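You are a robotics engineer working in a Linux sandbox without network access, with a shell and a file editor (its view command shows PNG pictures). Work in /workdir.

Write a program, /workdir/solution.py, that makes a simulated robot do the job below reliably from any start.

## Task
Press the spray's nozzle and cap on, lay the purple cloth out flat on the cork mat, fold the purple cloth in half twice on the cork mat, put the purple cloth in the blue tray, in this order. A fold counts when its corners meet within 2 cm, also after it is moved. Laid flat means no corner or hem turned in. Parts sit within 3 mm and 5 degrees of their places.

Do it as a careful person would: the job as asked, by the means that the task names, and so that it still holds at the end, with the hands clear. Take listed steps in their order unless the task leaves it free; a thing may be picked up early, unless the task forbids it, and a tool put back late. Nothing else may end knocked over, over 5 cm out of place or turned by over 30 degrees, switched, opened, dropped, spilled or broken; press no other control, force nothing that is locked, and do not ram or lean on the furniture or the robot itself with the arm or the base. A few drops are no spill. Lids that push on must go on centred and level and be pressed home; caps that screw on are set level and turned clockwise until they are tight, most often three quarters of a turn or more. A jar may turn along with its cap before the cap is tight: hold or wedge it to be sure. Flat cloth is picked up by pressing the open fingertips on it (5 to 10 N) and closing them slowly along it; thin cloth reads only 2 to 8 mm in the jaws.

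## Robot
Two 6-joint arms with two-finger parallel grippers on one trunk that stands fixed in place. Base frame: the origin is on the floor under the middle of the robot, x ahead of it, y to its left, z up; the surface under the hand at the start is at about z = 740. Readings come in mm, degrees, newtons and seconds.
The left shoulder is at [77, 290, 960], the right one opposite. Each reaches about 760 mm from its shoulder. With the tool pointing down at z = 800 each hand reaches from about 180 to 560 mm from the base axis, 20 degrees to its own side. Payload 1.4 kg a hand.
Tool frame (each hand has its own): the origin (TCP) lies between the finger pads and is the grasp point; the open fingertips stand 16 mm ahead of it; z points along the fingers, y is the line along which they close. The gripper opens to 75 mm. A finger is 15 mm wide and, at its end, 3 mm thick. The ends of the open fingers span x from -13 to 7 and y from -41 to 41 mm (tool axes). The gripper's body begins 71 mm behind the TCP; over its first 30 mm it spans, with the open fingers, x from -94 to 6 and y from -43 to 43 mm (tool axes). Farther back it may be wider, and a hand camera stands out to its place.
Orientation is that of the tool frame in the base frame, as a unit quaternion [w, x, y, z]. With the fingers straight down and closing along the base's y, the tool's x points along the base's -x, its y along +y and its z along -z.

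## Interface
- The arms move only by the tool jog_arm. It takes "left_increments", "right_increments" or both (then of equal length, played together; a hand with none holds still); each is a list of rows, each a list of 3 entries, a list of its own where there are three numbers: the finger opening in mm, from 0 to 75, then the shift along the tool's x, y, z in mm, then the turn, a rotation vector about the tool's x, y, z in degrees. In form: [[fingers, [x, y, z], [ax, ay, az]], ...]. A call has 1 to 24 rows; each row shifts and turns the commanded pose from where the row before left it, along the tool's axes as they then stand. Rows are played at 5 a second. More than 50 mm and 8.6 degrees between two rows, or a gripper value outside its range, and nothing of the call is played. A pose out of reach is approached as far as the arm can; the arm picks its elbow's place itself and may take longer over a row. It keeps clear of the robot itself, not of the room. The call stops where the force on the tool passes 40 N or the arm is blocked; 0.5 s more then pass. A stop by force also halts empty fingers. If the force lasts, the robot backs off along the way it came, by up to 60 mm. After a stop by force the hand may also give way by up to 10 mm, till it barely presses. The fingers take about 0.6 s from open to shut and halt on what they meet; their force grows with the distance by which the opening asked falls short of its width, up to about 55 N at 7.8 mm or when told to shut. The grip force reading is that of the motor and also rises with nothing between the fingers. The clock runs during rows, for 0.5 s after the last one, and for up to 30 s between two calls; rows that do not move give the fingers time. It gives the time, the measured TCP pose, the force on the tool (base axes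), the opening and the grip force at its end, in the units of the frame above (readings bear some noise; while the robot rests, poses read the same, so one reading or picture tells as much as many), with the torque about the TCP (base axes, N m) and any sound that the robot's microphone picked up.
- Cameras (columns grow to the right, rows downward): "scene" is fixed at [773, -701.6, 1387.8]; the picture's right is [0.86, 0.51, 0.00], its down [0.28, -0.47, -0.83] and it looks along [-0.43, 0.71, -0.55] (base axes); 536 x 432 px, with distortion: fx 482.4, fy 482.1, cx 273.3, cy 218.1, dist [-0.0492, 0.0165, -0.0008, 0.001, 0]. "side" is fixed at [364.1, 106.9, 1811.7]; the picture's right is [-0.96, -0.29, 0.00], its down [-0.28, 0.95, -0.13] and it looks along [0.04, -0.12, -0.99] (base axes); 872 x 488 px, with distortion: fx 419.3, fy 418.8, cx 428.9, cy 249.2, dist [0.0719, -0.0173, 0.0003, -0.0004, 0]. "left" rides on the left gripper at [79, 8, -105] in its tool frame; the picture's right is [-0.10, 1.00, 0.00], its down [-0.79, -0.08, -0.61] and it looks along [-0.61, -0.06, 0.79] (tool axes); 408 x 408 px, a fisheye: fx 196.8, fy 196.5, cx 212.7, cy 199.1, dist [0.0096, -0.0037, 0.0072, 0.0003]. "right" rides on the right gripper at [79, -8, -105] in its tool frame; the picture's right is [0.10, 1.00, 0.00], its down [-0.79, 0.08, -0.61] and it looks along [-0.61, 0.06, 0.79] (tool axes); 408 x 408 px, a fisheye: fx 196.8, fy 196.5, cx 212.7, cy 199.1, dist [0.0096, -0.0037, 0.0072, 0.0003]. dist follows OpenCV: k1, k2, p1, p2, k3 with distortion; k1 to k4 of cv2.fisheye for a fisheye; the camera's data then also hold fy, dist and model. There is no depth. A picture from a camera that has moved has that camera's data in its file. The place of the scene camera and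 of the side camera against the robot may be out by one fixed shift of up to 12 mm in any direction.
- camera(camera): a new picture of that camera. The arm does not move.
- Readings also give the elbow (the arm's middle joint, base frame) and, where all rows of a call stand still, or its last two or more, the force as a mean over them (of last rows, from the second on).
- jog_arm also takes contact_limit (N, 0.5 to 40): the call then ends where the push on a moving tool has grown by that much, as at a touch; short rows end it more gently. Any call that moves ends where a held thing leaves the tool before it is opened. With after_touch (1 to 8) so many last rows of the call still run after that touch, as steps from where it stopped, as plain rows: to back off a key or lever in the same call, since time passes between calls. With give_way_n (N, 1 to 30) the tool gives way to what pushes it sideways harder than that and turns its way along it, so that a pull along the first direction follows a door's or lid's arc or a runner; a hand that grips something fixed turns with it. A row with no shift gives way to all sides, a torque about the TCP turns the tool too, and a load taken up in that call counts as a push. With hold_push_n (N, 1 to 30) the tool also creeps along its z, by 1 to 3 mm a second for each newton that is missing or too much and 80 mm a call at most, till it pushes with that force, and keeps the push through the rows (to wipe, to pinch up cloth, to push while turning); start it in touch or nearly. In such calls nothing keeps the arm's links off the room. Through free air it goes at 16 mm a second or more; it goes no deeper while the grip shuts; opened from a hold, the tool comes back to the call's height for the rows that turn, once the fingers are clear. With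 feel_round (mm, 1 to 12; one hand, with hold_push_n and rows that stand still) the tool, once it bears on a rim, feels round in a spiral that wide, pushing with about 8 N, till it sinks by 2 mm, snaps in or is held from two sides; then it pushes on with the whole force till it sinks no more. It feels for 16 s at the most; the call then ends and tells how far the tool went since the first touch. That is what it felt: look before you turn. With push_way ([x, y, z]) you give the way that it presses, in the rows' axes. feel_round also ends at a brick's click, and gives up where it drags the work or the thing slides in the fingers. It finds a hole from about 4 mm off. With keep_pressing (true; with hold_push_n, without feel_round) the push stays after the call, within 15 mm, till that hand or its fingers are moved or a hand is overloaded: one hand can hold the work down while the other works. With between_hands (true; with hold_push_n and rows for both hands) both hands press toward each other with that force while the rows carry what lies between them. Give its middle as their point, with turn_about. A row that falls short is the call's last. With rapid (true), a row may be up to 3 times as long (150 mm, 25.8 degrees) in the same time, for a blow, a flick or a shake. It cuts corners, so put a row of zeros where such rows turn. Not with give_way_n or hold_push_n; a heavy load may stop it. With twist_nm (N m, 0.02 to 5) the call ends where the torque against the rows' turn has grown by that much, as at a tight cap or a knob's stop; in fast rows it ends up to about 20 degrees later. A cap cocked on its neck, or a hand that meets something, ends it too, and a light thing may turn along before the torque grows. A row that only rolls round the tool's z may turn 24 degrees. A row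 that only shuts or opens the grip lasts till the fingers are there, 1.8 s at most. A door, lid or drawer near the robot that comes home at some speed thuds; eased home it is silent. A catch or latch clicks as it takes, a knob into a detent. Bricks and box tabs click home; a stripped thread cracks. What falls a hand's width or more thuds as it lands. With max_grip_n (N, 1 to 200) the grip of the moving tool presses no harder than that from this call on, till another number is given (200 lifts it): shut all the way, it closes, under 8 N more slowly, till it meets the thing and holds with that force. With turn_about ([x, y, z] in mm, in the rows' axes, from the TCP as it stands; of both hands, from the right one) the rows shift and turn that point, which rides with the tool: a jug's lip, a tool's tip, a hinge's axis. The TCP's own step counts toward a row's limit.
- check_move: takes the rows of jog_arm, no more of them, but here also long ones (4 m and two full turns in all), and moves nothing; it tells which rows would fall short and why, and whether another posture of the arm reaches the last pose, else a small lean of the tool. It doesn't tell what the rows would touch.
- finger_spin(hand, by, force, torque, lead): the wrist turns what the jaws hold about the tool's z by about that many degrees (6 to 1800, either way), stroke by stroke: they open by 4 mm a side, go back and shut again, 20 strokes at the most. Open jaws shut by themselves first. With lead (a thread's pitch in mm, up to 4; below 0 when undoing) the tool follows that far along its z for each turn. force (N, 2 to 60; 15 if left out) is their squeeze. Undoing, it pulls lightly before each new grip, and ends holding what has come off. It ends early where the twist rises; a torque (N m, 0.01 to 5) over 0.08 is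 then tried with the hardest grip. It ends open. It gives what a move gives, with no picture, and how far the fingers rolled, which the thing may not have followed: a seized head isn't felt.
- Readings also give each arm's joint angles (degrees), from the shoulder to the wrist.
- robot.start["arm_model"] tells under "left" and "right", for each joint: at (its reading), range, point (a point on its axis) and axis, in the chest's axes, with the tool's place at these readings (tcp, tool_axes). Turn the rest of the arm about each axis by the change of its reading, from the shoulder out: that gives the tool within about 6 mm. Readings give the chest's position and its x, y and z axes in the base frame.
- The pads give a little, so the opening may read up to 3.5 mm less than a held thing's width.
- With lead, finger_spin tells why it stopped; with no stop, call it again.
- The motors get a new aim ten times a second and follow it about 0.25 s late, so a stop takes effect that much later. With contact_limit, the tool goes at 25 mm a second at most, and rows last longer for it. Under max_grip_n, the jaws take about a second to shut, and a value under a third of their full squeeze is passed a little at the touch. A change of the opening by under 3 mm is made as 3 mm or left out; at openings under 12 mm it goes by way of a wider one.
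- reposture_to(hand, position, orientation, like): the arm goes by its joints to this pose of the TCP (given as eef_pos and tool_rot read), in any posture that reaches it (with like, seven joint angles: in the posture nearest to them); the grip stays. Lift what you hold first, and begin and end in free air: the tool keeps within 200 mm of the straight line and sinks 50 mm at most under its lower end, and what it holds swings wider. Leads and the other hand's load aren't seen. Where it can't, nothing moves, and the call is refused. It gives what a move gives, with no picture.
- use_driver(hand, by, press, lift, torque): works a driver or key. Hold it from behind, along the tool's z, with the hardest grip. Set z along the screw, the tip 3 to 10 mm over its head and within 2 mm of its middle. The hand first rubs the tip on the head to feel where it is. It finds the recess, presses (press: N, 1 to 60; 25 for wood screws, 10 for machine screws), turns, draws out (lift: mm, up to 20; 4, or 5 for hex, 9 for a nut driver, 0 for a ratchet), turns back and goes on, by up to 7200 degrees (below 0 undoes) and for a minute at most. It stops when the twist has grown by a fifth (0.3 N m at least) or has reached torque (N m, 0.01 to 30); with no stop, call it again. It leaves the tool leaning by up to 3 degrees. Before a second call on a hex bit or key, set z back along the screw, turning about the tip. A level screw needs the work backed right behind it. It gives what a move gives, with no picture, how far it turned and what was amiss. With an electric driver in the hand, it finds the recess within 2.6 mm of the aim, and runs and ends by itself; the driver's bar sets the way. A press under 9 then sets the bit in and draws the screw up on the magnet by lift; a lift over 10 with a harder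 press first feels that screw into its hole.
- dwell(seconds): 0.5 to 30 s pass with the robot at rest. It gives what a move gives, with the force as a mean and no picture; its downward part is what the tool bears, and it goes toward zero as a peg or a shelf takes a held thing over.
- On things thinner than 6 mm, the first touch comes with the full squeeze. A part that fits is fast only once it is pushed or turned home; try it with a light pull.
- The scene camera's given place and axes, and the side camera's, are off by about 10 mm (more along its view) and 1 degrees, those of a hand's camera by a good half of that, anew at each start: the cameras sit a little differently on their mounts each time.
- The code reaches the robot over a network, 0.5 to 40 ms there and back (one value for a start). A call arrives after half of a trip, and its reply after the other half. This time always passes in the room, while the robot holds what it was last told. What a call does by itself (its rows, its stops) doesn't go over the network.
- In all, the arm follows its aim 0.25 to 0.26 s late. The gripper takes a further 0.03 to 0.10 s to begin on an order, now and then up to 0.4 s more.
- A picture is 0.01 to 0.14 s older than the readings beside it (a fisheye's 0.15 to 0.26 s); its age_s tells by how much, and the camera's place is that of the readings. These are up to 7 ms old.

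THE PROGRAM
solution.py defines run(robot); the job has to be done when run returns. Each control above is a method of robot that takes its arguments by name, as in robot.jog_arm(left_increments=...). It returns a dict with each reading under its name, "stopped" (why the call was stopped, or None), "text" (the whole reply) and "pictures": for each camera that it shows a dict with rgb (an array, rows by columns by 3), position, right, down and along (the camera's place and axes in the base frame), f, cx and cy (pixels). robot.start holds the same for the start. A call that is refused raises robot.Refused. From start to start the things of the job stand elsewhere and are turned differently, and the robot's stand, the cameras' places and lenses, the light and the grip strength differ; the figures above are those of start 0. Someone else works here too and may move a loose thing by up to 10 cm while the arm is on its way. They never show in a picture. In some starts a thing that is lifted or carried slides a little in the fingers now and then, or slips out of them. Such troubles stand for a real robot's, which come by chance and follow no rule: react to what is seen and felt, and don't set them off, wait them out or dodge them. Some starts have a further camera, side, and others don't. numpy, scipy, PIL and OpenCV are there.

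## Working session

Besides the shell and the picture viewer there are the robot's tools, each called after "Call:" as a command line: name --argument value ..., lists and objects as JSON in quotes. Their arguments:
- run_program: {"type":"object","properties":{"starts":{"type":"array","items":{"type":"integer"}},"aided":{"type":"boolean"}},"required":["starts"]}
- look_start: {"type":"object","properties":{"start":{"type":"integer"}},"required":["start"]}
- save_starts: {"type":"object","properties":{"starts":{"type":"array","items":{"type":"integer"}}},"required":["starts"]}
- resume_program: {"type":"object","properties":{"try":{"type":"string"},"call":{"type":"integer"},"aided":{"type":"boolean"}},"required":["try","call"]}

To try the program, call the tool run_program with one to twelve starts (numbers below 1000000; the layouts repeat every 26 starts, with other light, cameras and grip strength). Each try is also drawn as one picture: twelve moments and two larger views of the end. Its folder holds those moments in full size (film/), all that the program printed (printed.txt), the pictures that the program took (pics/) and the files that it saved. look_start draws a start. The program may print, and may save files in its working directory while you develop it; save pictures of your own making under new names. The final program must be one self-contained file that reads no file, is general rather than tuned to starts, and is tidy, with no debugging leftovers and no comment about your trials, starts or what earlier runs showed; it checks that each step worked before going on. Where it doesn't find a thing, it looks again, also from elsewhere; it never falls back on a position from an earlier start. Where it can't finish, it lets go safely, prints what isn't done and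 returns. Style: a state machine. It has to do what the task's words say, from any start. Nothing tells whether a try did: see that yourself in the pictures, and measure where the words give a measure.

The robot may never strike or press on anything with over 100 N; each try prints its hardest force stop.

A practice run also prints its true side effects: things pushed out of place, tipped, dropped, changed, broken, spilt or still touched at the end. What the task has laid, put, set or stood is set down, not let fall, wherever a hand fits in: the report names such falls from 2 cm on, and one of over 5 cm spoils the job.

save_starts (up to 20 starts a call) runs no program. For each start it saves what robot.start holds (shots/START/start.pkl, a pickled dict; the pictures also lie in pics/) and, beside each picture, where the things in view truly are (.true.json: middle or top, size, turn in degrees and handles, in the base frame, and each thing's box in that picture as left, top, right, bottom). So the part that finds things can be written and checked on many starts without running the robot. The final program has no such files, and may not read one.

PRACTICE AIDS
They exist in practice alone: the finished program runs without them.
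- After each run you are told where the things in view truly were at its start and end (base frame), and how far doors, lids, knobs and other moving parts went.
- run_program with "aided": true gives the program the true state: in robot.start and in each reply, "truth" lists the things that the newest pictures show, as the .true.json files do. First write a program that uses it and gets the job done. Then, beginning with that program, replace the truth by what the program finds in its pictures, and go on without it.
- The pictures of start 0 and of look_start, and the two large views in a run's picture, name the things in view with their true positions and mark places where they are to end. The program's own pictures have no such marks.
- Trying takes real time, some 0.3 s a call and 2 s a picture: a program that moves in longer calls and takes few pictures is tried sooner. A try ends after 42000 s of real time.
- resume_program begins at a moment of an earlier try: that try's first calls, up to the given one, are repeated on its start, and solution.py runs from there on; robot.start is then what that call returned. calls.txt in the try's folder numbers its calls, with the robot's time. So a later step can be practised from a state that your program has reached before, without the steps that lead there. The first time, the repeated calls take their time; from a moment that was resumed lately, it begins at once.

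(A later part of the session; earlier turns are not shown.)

View /workdir/view/a.png

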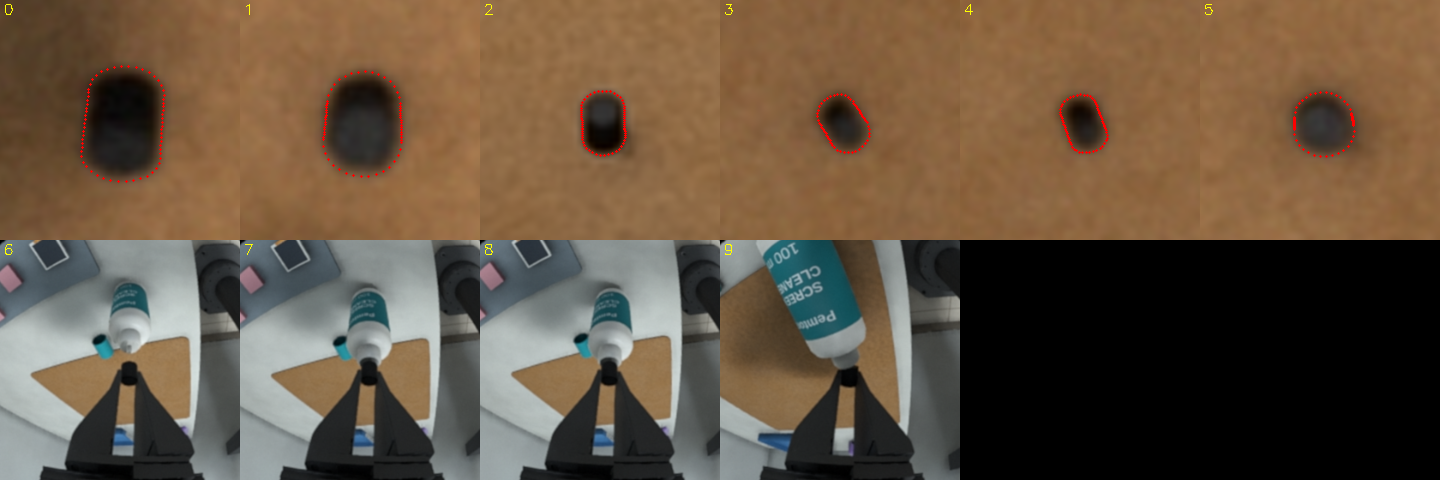

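```bash
cd /workdir && wc -l src/*.py tools/* && ls runs | tail -20
```

```text
   196 src/arm.py
    42 src/arm0.py
   223 src/calib.py
     0 src/cloth.py
    70 src/clothsee.py
    95 src/dev.py
    14 src/dev0.py
   162 src/exp_base.py
    21 src/exp_job.py
    47 src/exp_mount.py
     7 src/exp_spray.py
   151 src/job.py
   138 src/kin.py
   188 src/parts.py
   155 src/plan.py
   239 src/spray.py
    70 src/view.py
     3 tools/brief.sh
     3 tools/build.sh
    23 tools/ck.py
     5 tools/common.py
     3 tools/dev.sh
    63 tools/fit0.py
    37 tools/fit1.py
    55 tools/fit2.py
    38 tools/fit3.py
    24 tools/joints.py
    19 tools/kin0.py
    11 tools/last.py
     9 tools/logs.py
    17 tools/mont.py
    10 tools/shots.py
    11 tools/sp.py
    12 tools/summ.py
    11 tools/tops.py
  2172 total
019_start17
019_start19
019_start2
019_start7
020_start0
021_start0
022_start0
022_start19
023_start12
023_start17
023_start2
023_start23
023_start6
023_start7
024_start11
024_start17
024_start2
024_start22
024_start23
024_start7
```

```bash
cd /workdir && cat src/kin.py src/view.py src/calib.py
```

```text
import time

import cv2
import numpy as np
from scipy import ndimage
from scipy.optimize import least_squares
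from scipy.spatial.transform import Rotation

# ---------------------------------------------------------------- geometry

UP = np.array([0.0, 0.0, 1.0])
TOOL_DOWN = np.diag([-1.0, 1.0, -1.0])


def vec(*values):
    return np.array(values, float)


def norm(v):
    return np.linalg.norm(v, axis=-1)


def unit(v):
    return np.asarray(v, float) / np.maximum(norm(v), 1e-9)[..., None]


def wrap(degrees):
    return (degrees + 180.0) % 360.0 - 180.0


def rot(axis, degrees):
    """Rotation matrices about the x, y or z axis (0, 1, 2)."""
    angle = np.radians(degrees)
    m = np.zeros(np.shape(angle) + (3, 3))
    i, j = (axis + 1) % 3, (axis + 2) % 3
    m[..., axis, axis] = 1.0
    m[..., i, i] = m[..., j, j] = np.cos(angle)
    m[..., j, i] = np.sin(angle)
    m[..., i, j] = -m[..., j, i]
    return m


def from_rotvec(degrees):
    return Rotation.from_rotvec(np.array(degrees, float), degrees=True).as_matrix()


def to_rotvec(matrix):
    return Rotation.from_matrix(matrix).as_rotvec(degrees=True)


def apply(matrix, v):
    return (matrix @ np.asarray(v, float)[..., None])[..., 0]


def heading(v):
    return np.degrees(np.arctan2(v[..., 1], v[..., 0]))


def along(degrees):
    angle = np.radians(degrees)
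    return np.stack([np.cos(angle), np.sin(angle), np.zeros_like(angle)], -1)


def at_height(point, z):
    return vec(point[0], point[1], z)


def tool_axes(yaw, tilt, lean=0.0):
    """The tool pointing down, tilted forward toward the heading yaw; the jaws close across it."""
    return rot(2, yaw) @ rot(0, lean) @ rot(1, -np.asarray(tilt, float)) @ TOOL_DOWN


class Kinematics:
    """Closed-form model of one arm; joints are yaw, shoulder, elbow, wrist pitch, yaw, roll."""

    SHOULDER_OUT, UPPER, FORE, FORE_UP, WRIST = 20.0, 264.0, 245.0, 60.0, 74.0
    TCP = vec(44.0, 0.0, 166.3)

    def __init__(self, model, chest):
        self.base = vec(model["point"][0][0], model["point"][0][1], chest[2])
        self.sign = -np.sign(model["axis"][0][2])
        self.limits = np.delete(np.array(model["range"], float), 2, axis=0)

    def chain(self, q):
        """Shoulder, elbow, two wrist points, TCP and the tool's axes."""
        q = np.moveaxis(q, -1, 0)
        turn = rot(2, -self.sign * q[0])
        shoulder = self.base + turn[..., 0] * self.SHOULDER_OUT
        elbow = shoulder + (turn @ rot(1, q[1]))[..., 2] * self.UPPER
        wrist = elbow + turn @ rot(1, q[1] + q[2] - 90.0) @ vec(self.FORE, 0.0, self.FORE_UP)
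        frame = turn @ rot(1, q[1] + q[2] + q[3] - 180.0)
        hand = wrist - frame[..., 2] * self.WRIST
        axes = frame @ rot(0, self.sign * (q[4] - 90.0)) @ rot(2, self.sign * q[5]) @ TOOL_DOWN
        return shoulder, elbow, wrist, hand, hand + axes @ self.TCP, axes

    def forward(self, q):
        return self.chain(q)[4:]

    def inverse(self, point, axes):
        """Joint angles for poses; where the arm is too short, it is left nearly straight."""
        hand = point - axes @ self.TCP - self.base
        yaw = heading(hand)
        local = rot(2, -yaw) @ axes @ TOOL_DOWN
        side = -np.degrees(np.arcsin(np.clip(local[..., 1, 2], -1.0, 1.0)))
        pitch = np.arctan2(local[..., 0, 2], local[..., 2, 2])
        roll = np.degrees(np.arctan2(local[..., 1, 0], local[..., 1, 1]))
        r = norm(hand[..., :2]) - self.SHOULDER_OUT + self.WRIST * np.sin(pitch)
        z = hand[..., 2] + self.WRIST * np.cos(pitch)
        fore = np.hypot(self.FORE, self.FORE_UP)
        bend = np.arccos(np.clip((r * r + z * z - self.UPPER ** 2 - fore ** 2) / (2 * self.UPPER * fore), -1, 0.9925))
        shoulder = np.degrees(np.arctan2(r, z) - np.arctan2(fore * np.sin(bend), self.UPPER + fore * np.cos(bend)))
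        elbow = np.degrees(bend + np.arctan2(self.FORE_UP, self.FORE))
        return np.stack([-self.sign * yaw, shoulder, elbow, wrap(np.degrees(pitch) + 180.0 - shoulder - elbow),
                         90.0 + self.sign * side, self.sign * roll], -1)

    def margin(self, q):
        """Degrees left to the nearest joint limit or to a straight elbow."""
        ends = np.minimum(q - self.limits[:, 0], self.limits[:, 1] - q).min(-1)
        return np.minimum(ends, (q[..., 2] - 26.0) / 2.0)

    def deflection(self, q, softness):
        """The tool's shift and turn for each newton that pushes its fingertips up."""
        points, axes = self.forward(np.vstack([q, q + 0.01 * np.eye(6)]))
        twists = np.hstack([points[1:] - points[0], to_rotvec(axes[1:] @ axes[0].T)]) / 0.01
        tips = points[:, 2] + 14.0 * axes[:, 2, 2]
        return (softness * np.degrees(tips[1:] - tips[0]) / 10.0) @ twists

    def load(self, q):
        """Rough gravity torque (N m) on the three pitch joints and the wrist's yaw joint."""
        shoulder, elbow, wrist, hand, _, axes = self.chain(q)
        masses = [(1.4, (shoulder + elbow) / 2), (1.0, (elbow + wrist) / 2), (0.8, (wrist + hand) / 2),
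                  (0.7, hand + axes[..., 2] * 60.0)]
        out = along(-self.sign * q[..., 0])
        across = np.cross(out, UP) * self.sign
        levers = [(shoulder, out), (elbow, out), (wrist, out), (hand, across)]
        return np.stack([sum(m * ((p - pivot) * way).sum(-1) for m, p in masses[i:]) * 0.0098
                         for i, (pivot, way) in enumerate(levers)], -1)


# ---------------------------------------------------------------- cameras

class View:
    """One picture with its lens and its place in the base frame."""

    def __init__(self, picture):
        self.image = balanced(np.asarray(picture["rgb"]))
        self.origin = np.array(picture["position"], float)
        axes = np.column_stack([picture["right"], picture["down"], picture["along"]])
        self.axes = Rotation.from_matrix(axes).as_matrix()
        self.focal = vec(picture["f"], picture.get("fy", picture["f"]))
        self.centre = vec(picture["cx"], picture["cy"])
        self.dist = np.array(picture.get("dist", np.zeros(5)), float)
        self.fisheye = picture.get("model") == "fisheye"

    def pixels(self, local):
        """Pixels of points given in the camera's own axes."""
        x, y, z = np.moveaxis(np.asarray(local, float), -1, 0)
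        k = self.dist
        if self.fisheye:
            r = np.maximum(np.hypot(x, y), 1e-9)
            t = np.minimum(np.arctan2(r, z), 1.6)
            s = t * (1 + t * t * (k[0] + t * t * (k[1] + t * t * (k[2] + t * t * k[3])))) / r
            u, v = x * s, y * s
        else:
            z = np.maximum(z, 1e-3)
            x, y = np.clip(x / z, -1.8, 1.8), np.clip(y / z, -1.8, 1.8)
            r2 = np.minimum(x * x + y * y, 2.0)
            s = 1 + r2 * (k[0] + r2 * (k[1] + r2 * k[4]))
            u = x * s + 2 * k[2] * x * y + k[3] * (r2 + 2 * x * x)
            v = y * s + k[2] * (r2 + 2 * y * y) + 2 * k[3] * x * y
        return np.stack([u, v], -1) * self.focal + self.centre

    def local_rays(self, pixels):
        """Unit directions of pixels in the camera's own axes."""
        uv = (np.asarray(pixels, float) - self.centre) / self.focal
        k = self.dist
        if self.fisheye:
            r = np.maximum(np.linalg.norm(uv, axis=-1, keepdims=True), 1e-9)
            t = r
            for _ in range(8):
                t = r / (1 + t * t * (k[0] + t * t * (k[1] + t * t * (k[2] + t * t * k[3]))))
            return np.concatenate([uv / r * np.sin(t), np.cos(t)], -1)
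        xy, one = uv, np.ones_like(uv[..., :1])
        for _ in range(8):
            xy = xy + uv - (self.pixels(np.concatenate([xy, one], -1)) - self.centre) / self.focal
        rays = np.concatenate([xy, one], -1)
        return rays / np.linalg.norm(rays, axis=-1, keepdims=True)

    def project(self, points):
        return self.pixels((np.asarray(points, float) - self.origin) @ self.axes)

    def shows(self, pixels):
        """Whether pixels lie inside the picture and the lens's circle."""
        inside = ((pixels > 1.0) & (pixels < np.array(self.image.shape[1::-1]) - 2.0)).all(-1)
        return inside & ((norm((pixels - self.centre) / self.focal) < 1.08) | (not self.fisheye))

    def rays(self, pixels):
        return self.local_rays(pixels) @ self.axes.T

    def on_plane(self, pixels, z):
        rays = self.rays(pixels)
        return self.origin + rays * ((z - self.origin[2]) / np.minimum(rays[..., 2:], -1e-3))

    def sample(self, image, points, fill=0):
        """An image's values where a grid of base-frame points appears in it."""
        uv = self.project(points).astype(np.float32)
        return cv2.remap(image, uv[..., 0], uv[..., 1], cv2.INTER_LINEAR, borderValue=fill)


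# ---------------------------------------------------------------- calibration on the cork mat

TABLE_Z, MAT_Z = 740.0, 743.0
MAT_HALF = vec(180.0, 190.0)
OPEN = 75.0
FINGER_TIP = vec(4.7, 1.7, 15.2)


def balanced(rgb):
    """The picture as floats, scaled so that the grey bench and walls read about 1 in each colour."""
    image = cv2.GaussianBlur(rgb.astype(np.float32), (0, 0), 0.6)
    pixels = image[::3, ::3].reshape(-1, 3)
    top = pixels.max(1)
    grey = pixels[(pixels.min(1) > 0.72 * top) & (top > 0.45 * np.percentile(top, 97))]
    return image / np.maximum(np.median(grey if len(grey) > 50 else pixels, axis=0), 1.0)


def blobs(mask, smallest):
    """The connected parts of a mask, largest first."""
    count, labels, stats, _ = cv2.connectedComponentsWithStats(mask.astype(np.uint8))
    order = 1 + np.argsort(-stats[1:, 4])
    return [labels == i for i in order if stats[i, 4] >= smallest]


def outline(mask, image, reach=4.0):
    """Points on a mask's border, their outward normals and the image's profile across it."""
    contours = cv2.findContours(mask.astype(np.uint8), cv2.RETR_EXTERNAL, cv2.CHAIN_APPROX_NONE)[0]
    points = np.vstack([c[:, 0] for c in contours])
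    rows, columns = np.gradient(cv2.GaussianBlur(mask.astype(np.float32), (0, 0), 1.5))
    normals = -unit(np.stack([columns, rows], -1)[points[:, 1], points[:, 0]])
    grid = (points[:, None] + normals[:, None] * np.linspace(-reach, reach, 17)[:, None]).astype(np.float32)
    return points, normals, cv2.remap(image, grid[..., 0], grid[..., 1], cv2.INTER_LINEAR)


def crossing(profile, reach=4.0):
    """Where each profile passes from its inner to its outer level, in pixels from its middle."""
    inner, outer = profile[:, :2].mean(1, keepdims=True), profile[:, -2:].mean(1, keepdims=True)
    share = np.clip((profile - outer) / (inner - outer + 1e-9), -0.2, 1.2)
    return (share[:, 1:] + share[:, :-1]).mean(1) * reach - reach


def mat_edges(view):
    """Pixels where cork meets the bare bench."""
    red, green, blue = np.moveaxis(view.image, -1, 0)
    total = red + green + blue + 0.2
    parts = blobs((red - blue > 0.15 * total) & (green - blue > 0.04 * total) & (red - green > 0.06 * total), 300)
    if not parts:
        return np.zeros((0, 2))
    points, normals, profile = outline(np.any(parts, axis=0), view.image)
    inner, outer = profile[:, :2].mean(1), profile[:, -2:].mean(1)
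    bench = (outer[:, 2] > 1.6 * inner[:, 2]) & (outer[:, 1] > 1.05 * inner[:, 1]) & (outer.min(1) > 0.75 * outer.max(1))
    edges = points + normals * crossing(profile[..., 2])[:, None]
    return edges[bench][::2]


class Mat:
    """The cork mat. Its first estimate fixes the frame that both arms and all cameras are fitted to."""

    def __init__(self, centre, yaw):
        self.centre = at_height(centre, MAT_Z)
        self.axes = rot(2, yaw)

    @classmethod
    def find(cls, views):
        points = [view.on_plane(mat_edges(view), MAT_Z)[:, :2] for view in views]
        points = np.vstack(points)
        points = points[(points[:, 0] > 100.0) & (norm(points) < 1200.0)]
        if len(points) < 100:
            return None
        middle = np.percentile(points, [3, 97], axis=0).mean(0)

        def misfit(x):
            return (np.abs((points - x[:2]) @ rot(2, x[2])[:2, :2]) - MAT_HALF).max(1)

        fits = [least_squares(misfit, [*middle, yaw], loss="cauchy", f_scale=15.0) for yaw in (-30.0, 0.0, 30.0)]
        best = min(fits, key=lambda fit: fit.cost)
        if np.median(np.abs(best.fun)) > 25.0:
            return None
        return cls(best.x[:2], (best.x[2] + 45.0) % 90.0 - 45.0)

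    def local(self, points):
        return ((points - self.centre) @ self.axes)[..., :2]

    def ground(self, point):
        return MAT_Z if (np.abs(self.local(point)) < MAT_HALF).all() else TABLE_Z

    def near(self, point):
        """Whether a point lies on the part of the bench where the spray's parts can be."""
        return bool((np.abs(self.local(point) - [80.0, -150.0]) < [310.0, 350.0]).all())

    def edge_misfit(self, rays, origin, axes):
        """The angle by which each ray misses the mat's nearest edge."""
        origin, rays = (origin - self.centre) @ self.axes, rays @ axes.T @ self.axes
        hits = (origin + rays * (-origin[2] / np.minimum(rays[:, 2:], -0.01)))[:, :2]
        across = (np.abs(hits) - MAT_HALF).argmax(1)
        side = np.sign(hits[np.arange(len(hits)), across])
        out = side * MAT_HALF[across] - origin[across]
        down = np.where(out * side < 0, TABLE_Z - MAT_Z, 0.0) - origin[2]
        miss = rays[np.arange(len(rays)), across] * down - rays[:, 2] * out
        return miss / np.hypot(out, down), np.abs(hits).min(1) < MAT_HALF[0] - 15.0

    def locate(self, view, spread):
        """Move a view to where the mat's edges say it is, within spread (degrees, mm) of its place.

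        Returns the information matrix of the edges alone, or None if they don't fit."""
        rays = view.local_rays(mat_edges(view))
        if len(rays) < 40:
            return None
        prior = np.repeat(spread, 3)

        def misfit(x, rays):
            return self.edge_misfit(rays, view.origin + x[3:], from_rotvec(x[:3]) @ view.axes)[0] * view.focal[0]

        x = np.zeros(6)
        for scale in (8.0, 2.5, 0.8, 0.3):
            for _ in range(6):
                miss = misfit(x, rays)
                slope = np.column_stack([(misfit(x + d, rays) - miss) / 1e-3 for d in np.eye(6) * 1e-3])
                straight = self.edge_misfit(rays, view.origin + x[3:], from_rotvec(x[:3]) @ view.axes)[1]
                weight = straight * (np.abs(slope).max(1) < 50.0) / (scale ** 2 + miss ** 2) / 4.0
                information = slope.T @ (slope * weight[:, None])
                x -= np.linalg.solve(information + np.diag(prior ** -2.0), slope.T @ (weight * miss) + x / prior ** 2)
        if np.mean(np.abs(misfit(x, rays)) < 0.8) < 0.6 or np.abs(x / prior).max() > 6.0:
            return None
        view.origin, view.axes = view.origin + x[3:], from_rotvec(x[:3]) @ view.axes
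        return information


def finger_tips(view, expected):
    """Pixels of the two dark fingertips near where they are expected, or None."""
    found = []
    for u, v in np.round(expected).astype(int):
        patch = cv2.resize(view.image[v - 30:v + 40, u - 30:u + 30, 0], None, fx=4, fy=4, interpolation=cv2.INTER_CUBIC)
        parts = [part for part in blobs(patch < 0.7 * np.median(patch[:40]), 2000) if part[-1].any()]
        if not parts or parts[0][:12].any():
            return None
        top = parts[0].any(1).argmax()
        middle = int(np.flatnonzero(parts[0][top]).mean())
        if not 30 < middle < 210 or top > 230:
            return None
        window = patch[top - 12:top + 24, middle - 24:middle + 24]
        behind = window[:4]
        if behind.min() < 0.8 * behind.max():
            return None
        dark = window < (behind.mean() + np.percentile(window[16:], 10)) / 2
        first = dark.any(1).argmax()
        column = np.nonzero(dark[first:first + 6])[1].mean()
        found.append([u - 30 + (middle - 24 + column + 0.5) / 4 - 0.5, v - 30 + (top - 12 + first) / 4 - 0.5])
    return np.array(found)


class TrueArm:
    """Maps joint readings to the hand's true pose, fitted to what the hand's camera sees.

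    Unknowns: joint zeros, give under load, the base's turn and place, the camera's turn and place."""

    USUAL = vec(0, 0, 0, 0, 0, 0, .04, .05, .5, .7, 0, -.7, 0, 0, 0, 0, 0, 0, 0, 0, 0, 0)
    SPREAD = vec(2, 1.5, 1.5, 3, 2, 3, .04, .06, .3, .4, .7, .7, 3, 20, 20, 8, .5, .5, .5, 6, 6, 7)
    PLAY = np.repeat([0.15, 0.8], 3)

    def __init__(self, kinematics, mount):
        self.kin, self.mount = kinematics, mount
        self.x = self.USUAL.copy()
        self.poses, self.tips = [], []

    def _give(self, q, x):
        return x[..., :6] + np.pad(x[..., 6:10] * self.kin.load(q), [(0, 0)] * (q.ndim - 1) + [(1, 1)])

    def tool(self, q, x=None):
        x = self.x if x is None else x
        point, axes = self.kin.forward(q + self._give(q, x))
        turn = from_rotvec(x[10:13])
        return (point - self.kin.base) @ turn.T + self.kin.base + x[13:16], turn @ axes

    def joints(self, point, axes):
        """The readings at which the tool truly has this pose."""
        turn = from_rotvec(self.x[10:13])
        true = self.kin.inverse((point - self.kin.base - self.x[13:16]) @ turn + self.kin.base, turn.T @ axes)
        return true - self._give(true - self.x[:6], self.x)

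    def camera_mount(self, x=None):
        x = self.x if x is None else x
        return self.mount[0] + x[19:22], from_rotvec(x[16:19]) @ self.mount[1]

    def camera(self, q, x=None):
        point, axes = self.tool(q, x)
        origin, turn = self.camera_mount(x)
        return point + axes @ origin, axes @ turn

    def tip_points(self, width, x=None):
        """The fingertips in the camera's axes."""
        origin, turn = self.camera_mount(x)
        tips = FINGER_TIP * [[1, -1, 1], [1, 1, 1]] + np.multiply.outer(width, [[0, -0.5, 0], [0, 0.5, 0]])
        return (tips - origin) @ turn

    def learn(self, view, q, width, mat):
        """Refit the model with what a view of the hand's camera shows."""
        view.origin, view.axes = self.camera(q)
        tips = finger_tips(view, view.pixels(self.tip_points(width))) if width > OPEN - 0.5 else None
        if tips is not None:
            self.tips.append(view.local_rays(tips))
        information = mat.locate(view, (3.0, 15.0) if len(self.poses) < 6 else (0.6, 3.0))
        if information is not None:
            blurred = np.linalg.inv(np.linalg.inv(information + 1e-6 * np.eye(6)) + np.diag(self.PLAY ** 2))
            self.poses.append((q, view.origin, view.axes, np.linalg.cholesky(blurred).T))
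            self.fit()

    def fit(self):
        q, origins, axes, weights = (np.array(column) for column in zip(*self.poses))

        def misfit(scaled):
            x = self.USUAL + scaled * self.SPREAD
            origin, turn = self.camera(q, x)
            error = np.hstack([to_rotvec(turn @ axes.transpose(0, 2, 1)), origin - origins])
            parts = [apply(weights, error).ravel(), scaled]
            if self.tips:
                parts.append((unit(self.tip_points(OPEN, x)) - np.median(self.tips, axis=0)).ravel() / 0.001)
            return np.concatenate(parts)

        start = (self.x - self.USUAL) / self.SPREAD
        self.x = self.USUAL + least_squares(misfit, start, loss="soft_l1", f_scale=2.0, max_nfev=8).x * self.SPREAD
```

```bash
cd /workdir && cat src/arm.py src/plan.py
```

```text
# ---------------------------------------------------------------- arms

class Failed(Exception):
    """A step did not work; the message says what was seen or felt."""


class GiveUp(Exception):
    """The job cannot be finished; the message says why."""


def path(start, end, step=30.0, turn=7.0):
    """Evenly spaced poses on the straight way from one pose to another, without the first."""
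    spin = to_rotvec(start[1].T @ end[1])
    count = int(np.ceil(max(1.0, norm(end[0] - start[0]) / step, norm(spin) / turn)))
    return [(start[0] + (end[0] - start[0]) * k / count, start[1] @ from_rotvec(spin * k / count))
            for k in range(1, count + 1)]


class Arm:
    """One arm. Its point and axes are the true pose of the tool, as far as the model knows it."""

    LINK_GIVE = vec(0.04, 0.04, 0.05, 0.5, 0.7, 0.7)
    MOTOR_GIVE = vec(0.15, 0.125, 0.125, 1.8, 2.2, 2.5)

    def __init__(self, rig, side, start):
        self.rig, self.side = rig, side
        self.kin = Kinematics(start["arm_model"][side], start["chest position"])
        self.read(start)
        camera = View(start["pictures"][side])
        point, axes = self.aim = self.kin.forward(self.q)
        self.model = TrueArm(self.kin, (axes.T @ (camera.origin - point), axes.T @ camera.axes))
        self.grip = min(self.width, OPEN)
        self.held, self.unloaded = None, []

    def read(self, reply):
        angles = np.delete(np.array(reply[self.side + "_joint angles"], float), 2)
        self.q = self.kin.inverse(np.array(reply[self.side + "_eef_pos"], float), self.kin.forward(angles)[1])
        if np.abs(self.q - angles).max() > 1.0:
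            self.q = angles
        self.width = reply[self.side + "_grip_width"]
        self.force = np.array(reply.get(self.side + "_mean force") or reply[self.side + "_ft_force"], float)

    @property
    def pose(self):
        return self.model.tool(self.q)

    @property
    def point(self):
        return self.pose[0]

    @property
    def axes(self):
        return self.pose[1]

    @property
    def aimed(self):
        """The true pose that the motors are told to hold."""
        return self.model.tool(self.kin.inverse(*self.aim))

    def resync(self, lost, exact=False):
        """Keep the notion of the commanded pose near the measured one: stops and limits change it."""
        point, axes = self.kin.forward(self.q)
        miss, turn = point - self.aim[0], to_rotvec(self.aim[1].T @ axes)
        share = 1.0 if lost else 0.0 if exact else 1.0 if norm(miss) > 20.0 or norm(turn) > 6.0 else 0.15
        self.aim = self.aim[0] + share * miss, self.aim[1] @ from_rotvec(share * turn)

    def margin(self, point, axes):
        return self.kin.margin(self.model.joints(point, axes))

    def rows(self, poses, grips):
        """Rows that take the commanded pose through true poses, and the commanded pose after each."""
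        rows, aims = [], [self.aim]
        for pose, grip in zip(poses, grips):
            point, axes = aims[-1]
            goal = aims[-1] if pose is None else self.kin.forward(self.model.joints(*pose))
            shift, turn = axes.T @ (goal[0] - point), to_rotvec(axes.T @ goal[1])
            shift, turn = shift / max(1.0, norm(shift) / 49.0), turn / max(1.0, norm(turn) / 8.5)
            rows.append([float(np.clip(grip, 0.0, OPEN)), shift.tolist(), turn.tolist()])
            aims.append((point + axes @ shift, axes @ from_rotvec(turn)))
        return rows, aims[1:]

    def play(self, poses, grips=None, **options):
        return self.rig.play({self: poses}, None if grips is None else {self: grips}, **options)

    def move(self, point, axes=None, step=30.0, grip=None, **options):
        start = self.aimed
        poses = path(start, (np.asarray(point, float), start[1] if axes is None else axes), step)
        return self.play(poses, None if grip is None else [grip] * len(poses), **options)

    def shift(self, by, **options):
        return self.move(self.aimed[0] + by, **options)

    def settle(self, point, axes, within=1.0, tries=3):
        """Work off what the soft joints have left of a move."""
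        for _ in range(tries):
            miss, turn = point - self.point, axes @ self.axes.T
            if norm(miss) < within and norm(to_rotvec(turn)) < 1.2 * within:
                return
            aimed = self.aimed
            self.play([(aimed[0] + 0.85 * miss, from_rotvec(0.7 * to_rotvec(turn)) @ aimed[1]), None])

    def sink(self, goal, axes, most=3.0, step=2.5, onward=False):
        """Go straight down to a point in short steps, or till the push passes most (N), gives way or something snaps.

        Under a push the soft joints would swing the tool aside, so the command leads against that.
        It starts in free air unless it goes onward from a touch. Returns the push, the height and whether it snapped."""
        self.unloaded = self.unloaded if onward else []
        point, push, peak, snapped = self.point, 3.0 * onward, 0.0, False
        for _ in range(70):
            give = vec(0.0, 0.0, -np.clip(point[2] - goal[2], 0.5, step), 0.0, 0.0, 0.0)
            if push:
                give = self.kin.deflection(self.q, self.LINK_GIVE + self.MOTOR_GIVE)
                give *= -min(3.0, 4.0 / give[2])
            lean = to_rotvec(axes @ self.axes.T) - self.kin.deflection(self.q, self.LINK_GIVE)[3:] * push
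            lean *= 0.25 * (norm(lean) > 1.5)
            aside = at_height(goal - point, 0.0) * (0.8 if push else 0.45)
            aimed = self.aimed
            stopped = self.play([(aimed[0] + give[:3] + aside, from_rotvec(give[3:] + lean) @ aimed[1]), None, None], exact=True)
            recent = self.unloaded[-8:] or [self.force[2]]
            push = self.force[2] - np.median(recent)
            if push < np.clip(np.ptp(recent) + 1.5, 3.0, 6.0):
                self.unloaded.append(self.force[2])
                push = 0.0
            point = self.point + self.kin.deflection(self.q, self.LINK_GIVE)[:3] * push
            peak, snapped = max(peak, push), "snap" in str(self.rig.reply.get("heard"))
            log('      sink', round(push, 1), point - goal, self.force, snapped)
            if snapped or stopped or push > most or peak > max(push + 6.0, 9.0) or point[2] < goal[2] + 0.4:
                break
            if push and norm((point - goal)[:2]) > 7.0:
                break
        return push, point[2], snapped

    def fingers(self, opening, rows=1, **options):
        openings = np.linspace(min(self.width, OPEN), opening, rows + 1)[1:]
        return self.play([None] * rows, openings, **options)

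    def glimpse(self):
        """The hand camera's view, placed by the arm's model alone: best for seeing things against the hand."""
        self.play([None] * 2)
        view = View(self.rig.picture(self.side))
        view.origin, view.axes = self.model.camera(self.q)
        return view

    def look(self):
        """The hand camera's view, placed by the mat. A view from a new posture also refines the model."""
        view = self.glimpse()
        if all(np.abs(pose[0] - self.q).max() > 5.0 for pose in self.model.poses):
            self.model.learn(view, self.q, self.width, self.rig.mat)
        view.origin, view.axes = self.model.camera(self.q)
        self.rig.mat.locate(view, (0.25, 1.5))
        return view


class Rig:
    """The robot: both arms and the fixed cameras."""

    def __init__(self, robot):
        self.robot = robot
        self.left, self.right = self.arms = [Arm(self, side, robot.start) for side in ("left", "right")]
        self.fixed = {name: None for name in ("scene", "side") if name in robot.start["pictures"]}
        self.mat = None
        self.posts = {}

    def picture(self, name):
        return self.robot.camera(camera=name)["pictures"][name]

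    def look(self, name):
        """A fixed camera's view, placed by the mat the first time that it shows the mat well."""
        view = View(self.picture(name))
        if self.fixed[name] is not None:
            view.origin, view.axes = self.fixed[name]
        elif self.mat.locate(view, (1.0, 15.0)) is not None:
            self.fixed[name] = view.origin, view.axes
        return view

    def play(self, poses, grips=None, exact=False, **options):
        """Play poses (None: stay) and openings for one arm or both. Returns why it stopped, if it did."""
        grips = grips or {}
        count = max(len(p) for p in poses.values())
        plans = {}
        for arm, way in poses.items():
            openings = list(grips.get(arm, [arm.grip]))
            plans[arm] = arm.rows(list(way) + [None] * (count - len(way)), openings + openings[-1:] * count)
        for first in range(0, count, 24):
            rows = {arm.side + "_increments": plan[0][first:first + 24] for arm, plan in plans.items()}
            self.reply = self.robot.jog_arm(**rows, **options)
            for arm in self.arms:
                arm.read(self.reply)
            for arm, (played, aims) in plans.items():
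                last = min(first + 24, count) - 1
                arm.grip, arm.aim = played[last][0], aims[last]
                arm.resync(bool(self.reply["stopped"]) or "hold_push_n" in options, exact)
            if self.reply["stopped"]:
                return self.reply["stopped"]
        return None


# ---------------------------------------------------------------- choosing postures

PAD = vec(2.0, 0.0, 16.0)
HAND_BALLS = np.array([[-14, 20, -25, 14], [-40, 22, -55, 20], [-76, 34, -90, 22], [-20, 34, -90, 22],
                       [-26, 72, -118, 18], [-66, 58, -118, 18]], float)
HAND_BALLS = np.vstack([HAND_BALLS, HAND_BALLS * [1, -1, 1, 1],
                        [[-44, 0, -150, 48], [-52, 0, -200, 64], [40, 0, -135, 14], [80, 0, -104, 22]]])
BALL_RADII = np.concatenate([HAND_BALLS[:, 3], [40.0, 36.0, 36.0, 36.0, 50.0, 62.0]])
CHEST_X, CHEST_TOP = 150.0, 960.0
# Room round the mat that is not the job's (low and high corner): wall, tray, parts board, repair stand, leaflet.
KEEP_OUT = np.array([[[-900, 480, 0], [900, 900, 2000]], [[85, 220, 0], [305, 440, 770]], [[-85, -500, 0], [135, -328, 757]],
                     [[-85, -900, 0], [135, -500, 782]], [[162, -900, 0], [360, -353, 1005]]], float)
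YAWS, TILTS = (grid.ravel() for grid in np.meshgrid(np.arange(-180.0, 180.0, 7.5), np.arange(-20.0, 76.0, 5.0)))
POSTURES = tool_axes(YAWS, TILTS)


def angle_between(a, b):
    return np.degrees(np.arccos(np.clip(((a * b).sum((-1, -2)) - 1.0) / 2.0, -1.0, 1.0)))


def lowest_tip(axes):
    """How far the fingertips reach below the TCP."""
    return -axes[..., 2, 2] * 16.0 + np.maximum(-axes[..., 2, 0] * 7.0, axes[..., 2, 0] * 13.0)


def tip_pose(tip, axes, pad=PAD):
    """The pose that puts a spot of the pads over a point and the fingertips' lowest corner at its height."""
    point = tip - axes @ pad
    point[..., 2] = tip[2] + lowest_tip(axes)
    return point, axes


def tip_of(pose):
    return at_height(pose[0] + pose[1] @ PAD, pose[0][2] - lowest_tip(pose[1]))


def balls(arm, point, axes):
    """Centres of balls that cover the hand and the forearm."""
    _, elbow, wrist, hand = arm.kin.chain(arm.kin.inverse(point, axes))[:4]
    links = [elbow + (wrist - elbow) * share for share in (0.0, 0.25, 0.5, 0.75, 1.0)] + [(wrist + hand) / 2]
    return np.concatenate([point[..., None, :] + HAND_BALLS[:, :3] @ np.swapaxes(axes, -1, -2), np.stack(links, -2)], -2)


def gap(first, second):
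    """The least distance between two sets of balls."""
    return (norm(first[..., :, None, :] - second[..., None, :, :]) - BALL_RADII[:, None] - BALL_RADII).min((-1, -2))


def headroom(centres, rig, posts=None):
    """The least distance of balls from the bench, the chest, the room kept out of and upright posts."""
    x, y, z = np.moveaxis(centres, -1, 0)
    chest = np.hypot(np.maximum(x - CHEST_X, 0.0), np.maximum(z - CHEST_TOP, 0.0))
    room = np.minimum(z - TABLE_Z, chest)
    local = np.concatenate([rig.mat.local(centres), z[..., None]], -1)
    for low, high in KEEP_OUT:
        room = np.minimum(room, norm(np.maximum(np.maximum(low - local, local - high), 0.0)))
    for place, radius, top in (rig.posts if posts is None else posts).values():
        beside = np.maximum(norm(centres[..., :2] - place[:2]) - radius, 0.0)
        room = np.minimum(room, np.hypot(beside, np.maximum(z - top, 0.0)))
    return (room - BALL_RADII).min(-1)


def strain(arm, point, axes, lifts=(0.0,), spare=3.0, posts=None):
    """A cost for what poses lack of reach and room, also when lifted; 1000 or more if they cannot be taken."""
    cost = 0.0
    for lift in lifts:
        margin = arm.margin(point + UP * lift, axes)
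        room = headroom(balls(arm, point + UP * lift, axes), arm.rig, posts)
        cost = cost + 1000.0 * (margin < spare) + 4.0 * np.maximum(8.0 - margin, 0.0)
        cost = cost + 1000.0 * (room < 2.0) + 2.0 * np.maximum(12.0 - room, 0.0)
    return cost


def rated(arm, tip, cost, lifts=(0.0,)):
    return cost + strain(arm, *tip_pose(tip, POSTURES), lifts)


def best_postures(tips, costs):
    """The cheapest posture for each arm that keeps the arms apart, and the cost of them all."""
    arms = list(tips)
    order = [np.argsort(costs[arm])[:90] for arm in arms]
    if len(arms) == 1:
        return {arms[0]: POSTURES[order[0][0]]}, costs[arms[0]].min()
    first, second = (balls(arm, *tip_pose(tips[arm], POSTURES[best])) for arm, best in zip(arms, order))
    apart = gap(first[:, None], second[None])
    total = costs[arms[0]][order[0]][:, None] + costs[arms[1]][order[1]]
    total = total + 1000.0 * (apart < 12.0) + 2.0 * np.maximum(40.0 - apart, 0.0)
    picks = np.unravel_index(total.argmin(), total.shape)
    return {arm: POSTURES[best[pick]] for arm, best, pick in zip(arms, order, picks)}, total.min()


def home(arm):
    """A pose at the arm's own side, clear of the work."""
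    return vec(300.0, 250.0 * arm.kin.sign, 1030.0), tool_axes(-10.0 * arm.kin.sign, 5.0)


def joint_ways(ends, step=35.0):
    """Poses for each arm between two sets of joint angles, in equal numbers of rows."""
    for count in range(1, 200):
        ways = {arm: arm.model.tool(a + (b - a) * np.linspace(0, 1, count + 1)[:, None]) for arm, (a, b) in ends.items()}
        if all(norm(np.diff(points, axis=0)).max() < step and angle_between(axes[1:], axes[:-1]).max() < 7.5
               for points, axes in ways.values()):
            break
    return ways


def glide(rig, goals, grips=None):
    """Move hands through free air by their joints, by the shortest route that keeps them clear."""
    now = {arm: arm.kin.inverse(*arm.aim) for arm in rig.arms}
    end = {arm: arm.model.joints(*goals[arm]) if arm in goals else now[arm] for arm in rig.arms}
    rest = {arm: arm.model.joints(*home(arm)) for arm in rig.arms}
    stops = {arm: [(now[arm], now[arm]), (end[arm], end[arm]), (now[arm], end[arm])]
             + [(rest[arm], rest[arm]), (rest[arm], end[arm]), (now[arm], rest[arm])] * (arm in goals) for arm in rig.arms}
    routes = [[now, end]] + [[now, *({rig.left: a, rig.right: b} for a, b in zip(left, right)), end]
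                             for left in stops[rig.left] for right in stops[rig.right]]
    best = None
    for route in sorted(routes, key=lambda r: sum(max(np.abs(a[arm] - b[arm]).max() for arm in a) for a, b in zip(r, r[1:]))):
        legs = [joint_ways({arm: (a[arm], b[arm]) for arm in a}) for a, b in zip(route, route[1:])
                if any(a[arm] is not b[arm] for arm in a)]
        if not legs:
            return None
        ways = {arm: [np.concatenate([leg[arm][k][1:] for leg in legs]) for k in (0, 1)] for arm in rig.arms}
        covers = [balls(arm, *ways[arm]) for arm in rig.arms]
        room = np.min([gap(*covers) - 10.0] + [headroom(cover, rig) for arm, cover in zip(rig.arms, covers) if arm in goals], 0)
        lack = min(15.0, room[0], room[-1]) - 1.0 - room.min()
        if best is None or lack < best[0]:
            best = lack, ways
        if lack <= 0.0:
            break
    if best[0] > 15.0:
        raise Failed("there is no clear way for the arms")
    return rig.play({arm: list(zip(*best[1][arm])) for arm in goals}, grips)


def carry(rig, ways, wishes, step=22.0, **options):
    """Lead fingertips along ways together, each hand as near as it can be to the axes wished for."""
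    last = {arm: arm.aimed for arm in ways}
    poses = {arm: [] for arm in ways}
    for k in range(len(next(iter(ways.values())))):
        tips = {arm: way[k] for arm, way in ways.items()}
        costs = {arm: rated(arm, tips[arm], angle_between(POSTURES, wishes[arm][k])
                            + angle_between(POSTURES, last[arm][1]) ** 2 / 40.0) for arm in ways}
        postures, cost = best_postures(tips, costs)
        if cost > 1000.0:
            raise Failed("the hands cannot follow the way that the cloth has to go")
        goals = {arm: tip_pose(tips[arm], postures[arm]) for arm in ways}
        count = max(len(path(last[arm], goals[arm], step)) for arm in ways)
        for arm in ways:
            start, spin = tip_of(last[arm]), to_rotvec(last[arm][1].T @ postures[arm])
            poses[arm] += [tip_pose(start + (tips[arm] - start) * share, last[arm][1] @ from_rotvec(spin * share))
                           for share in np.arange(1, count + 1) / count]
        last = goals
    return rig.play(poses, **options)
```

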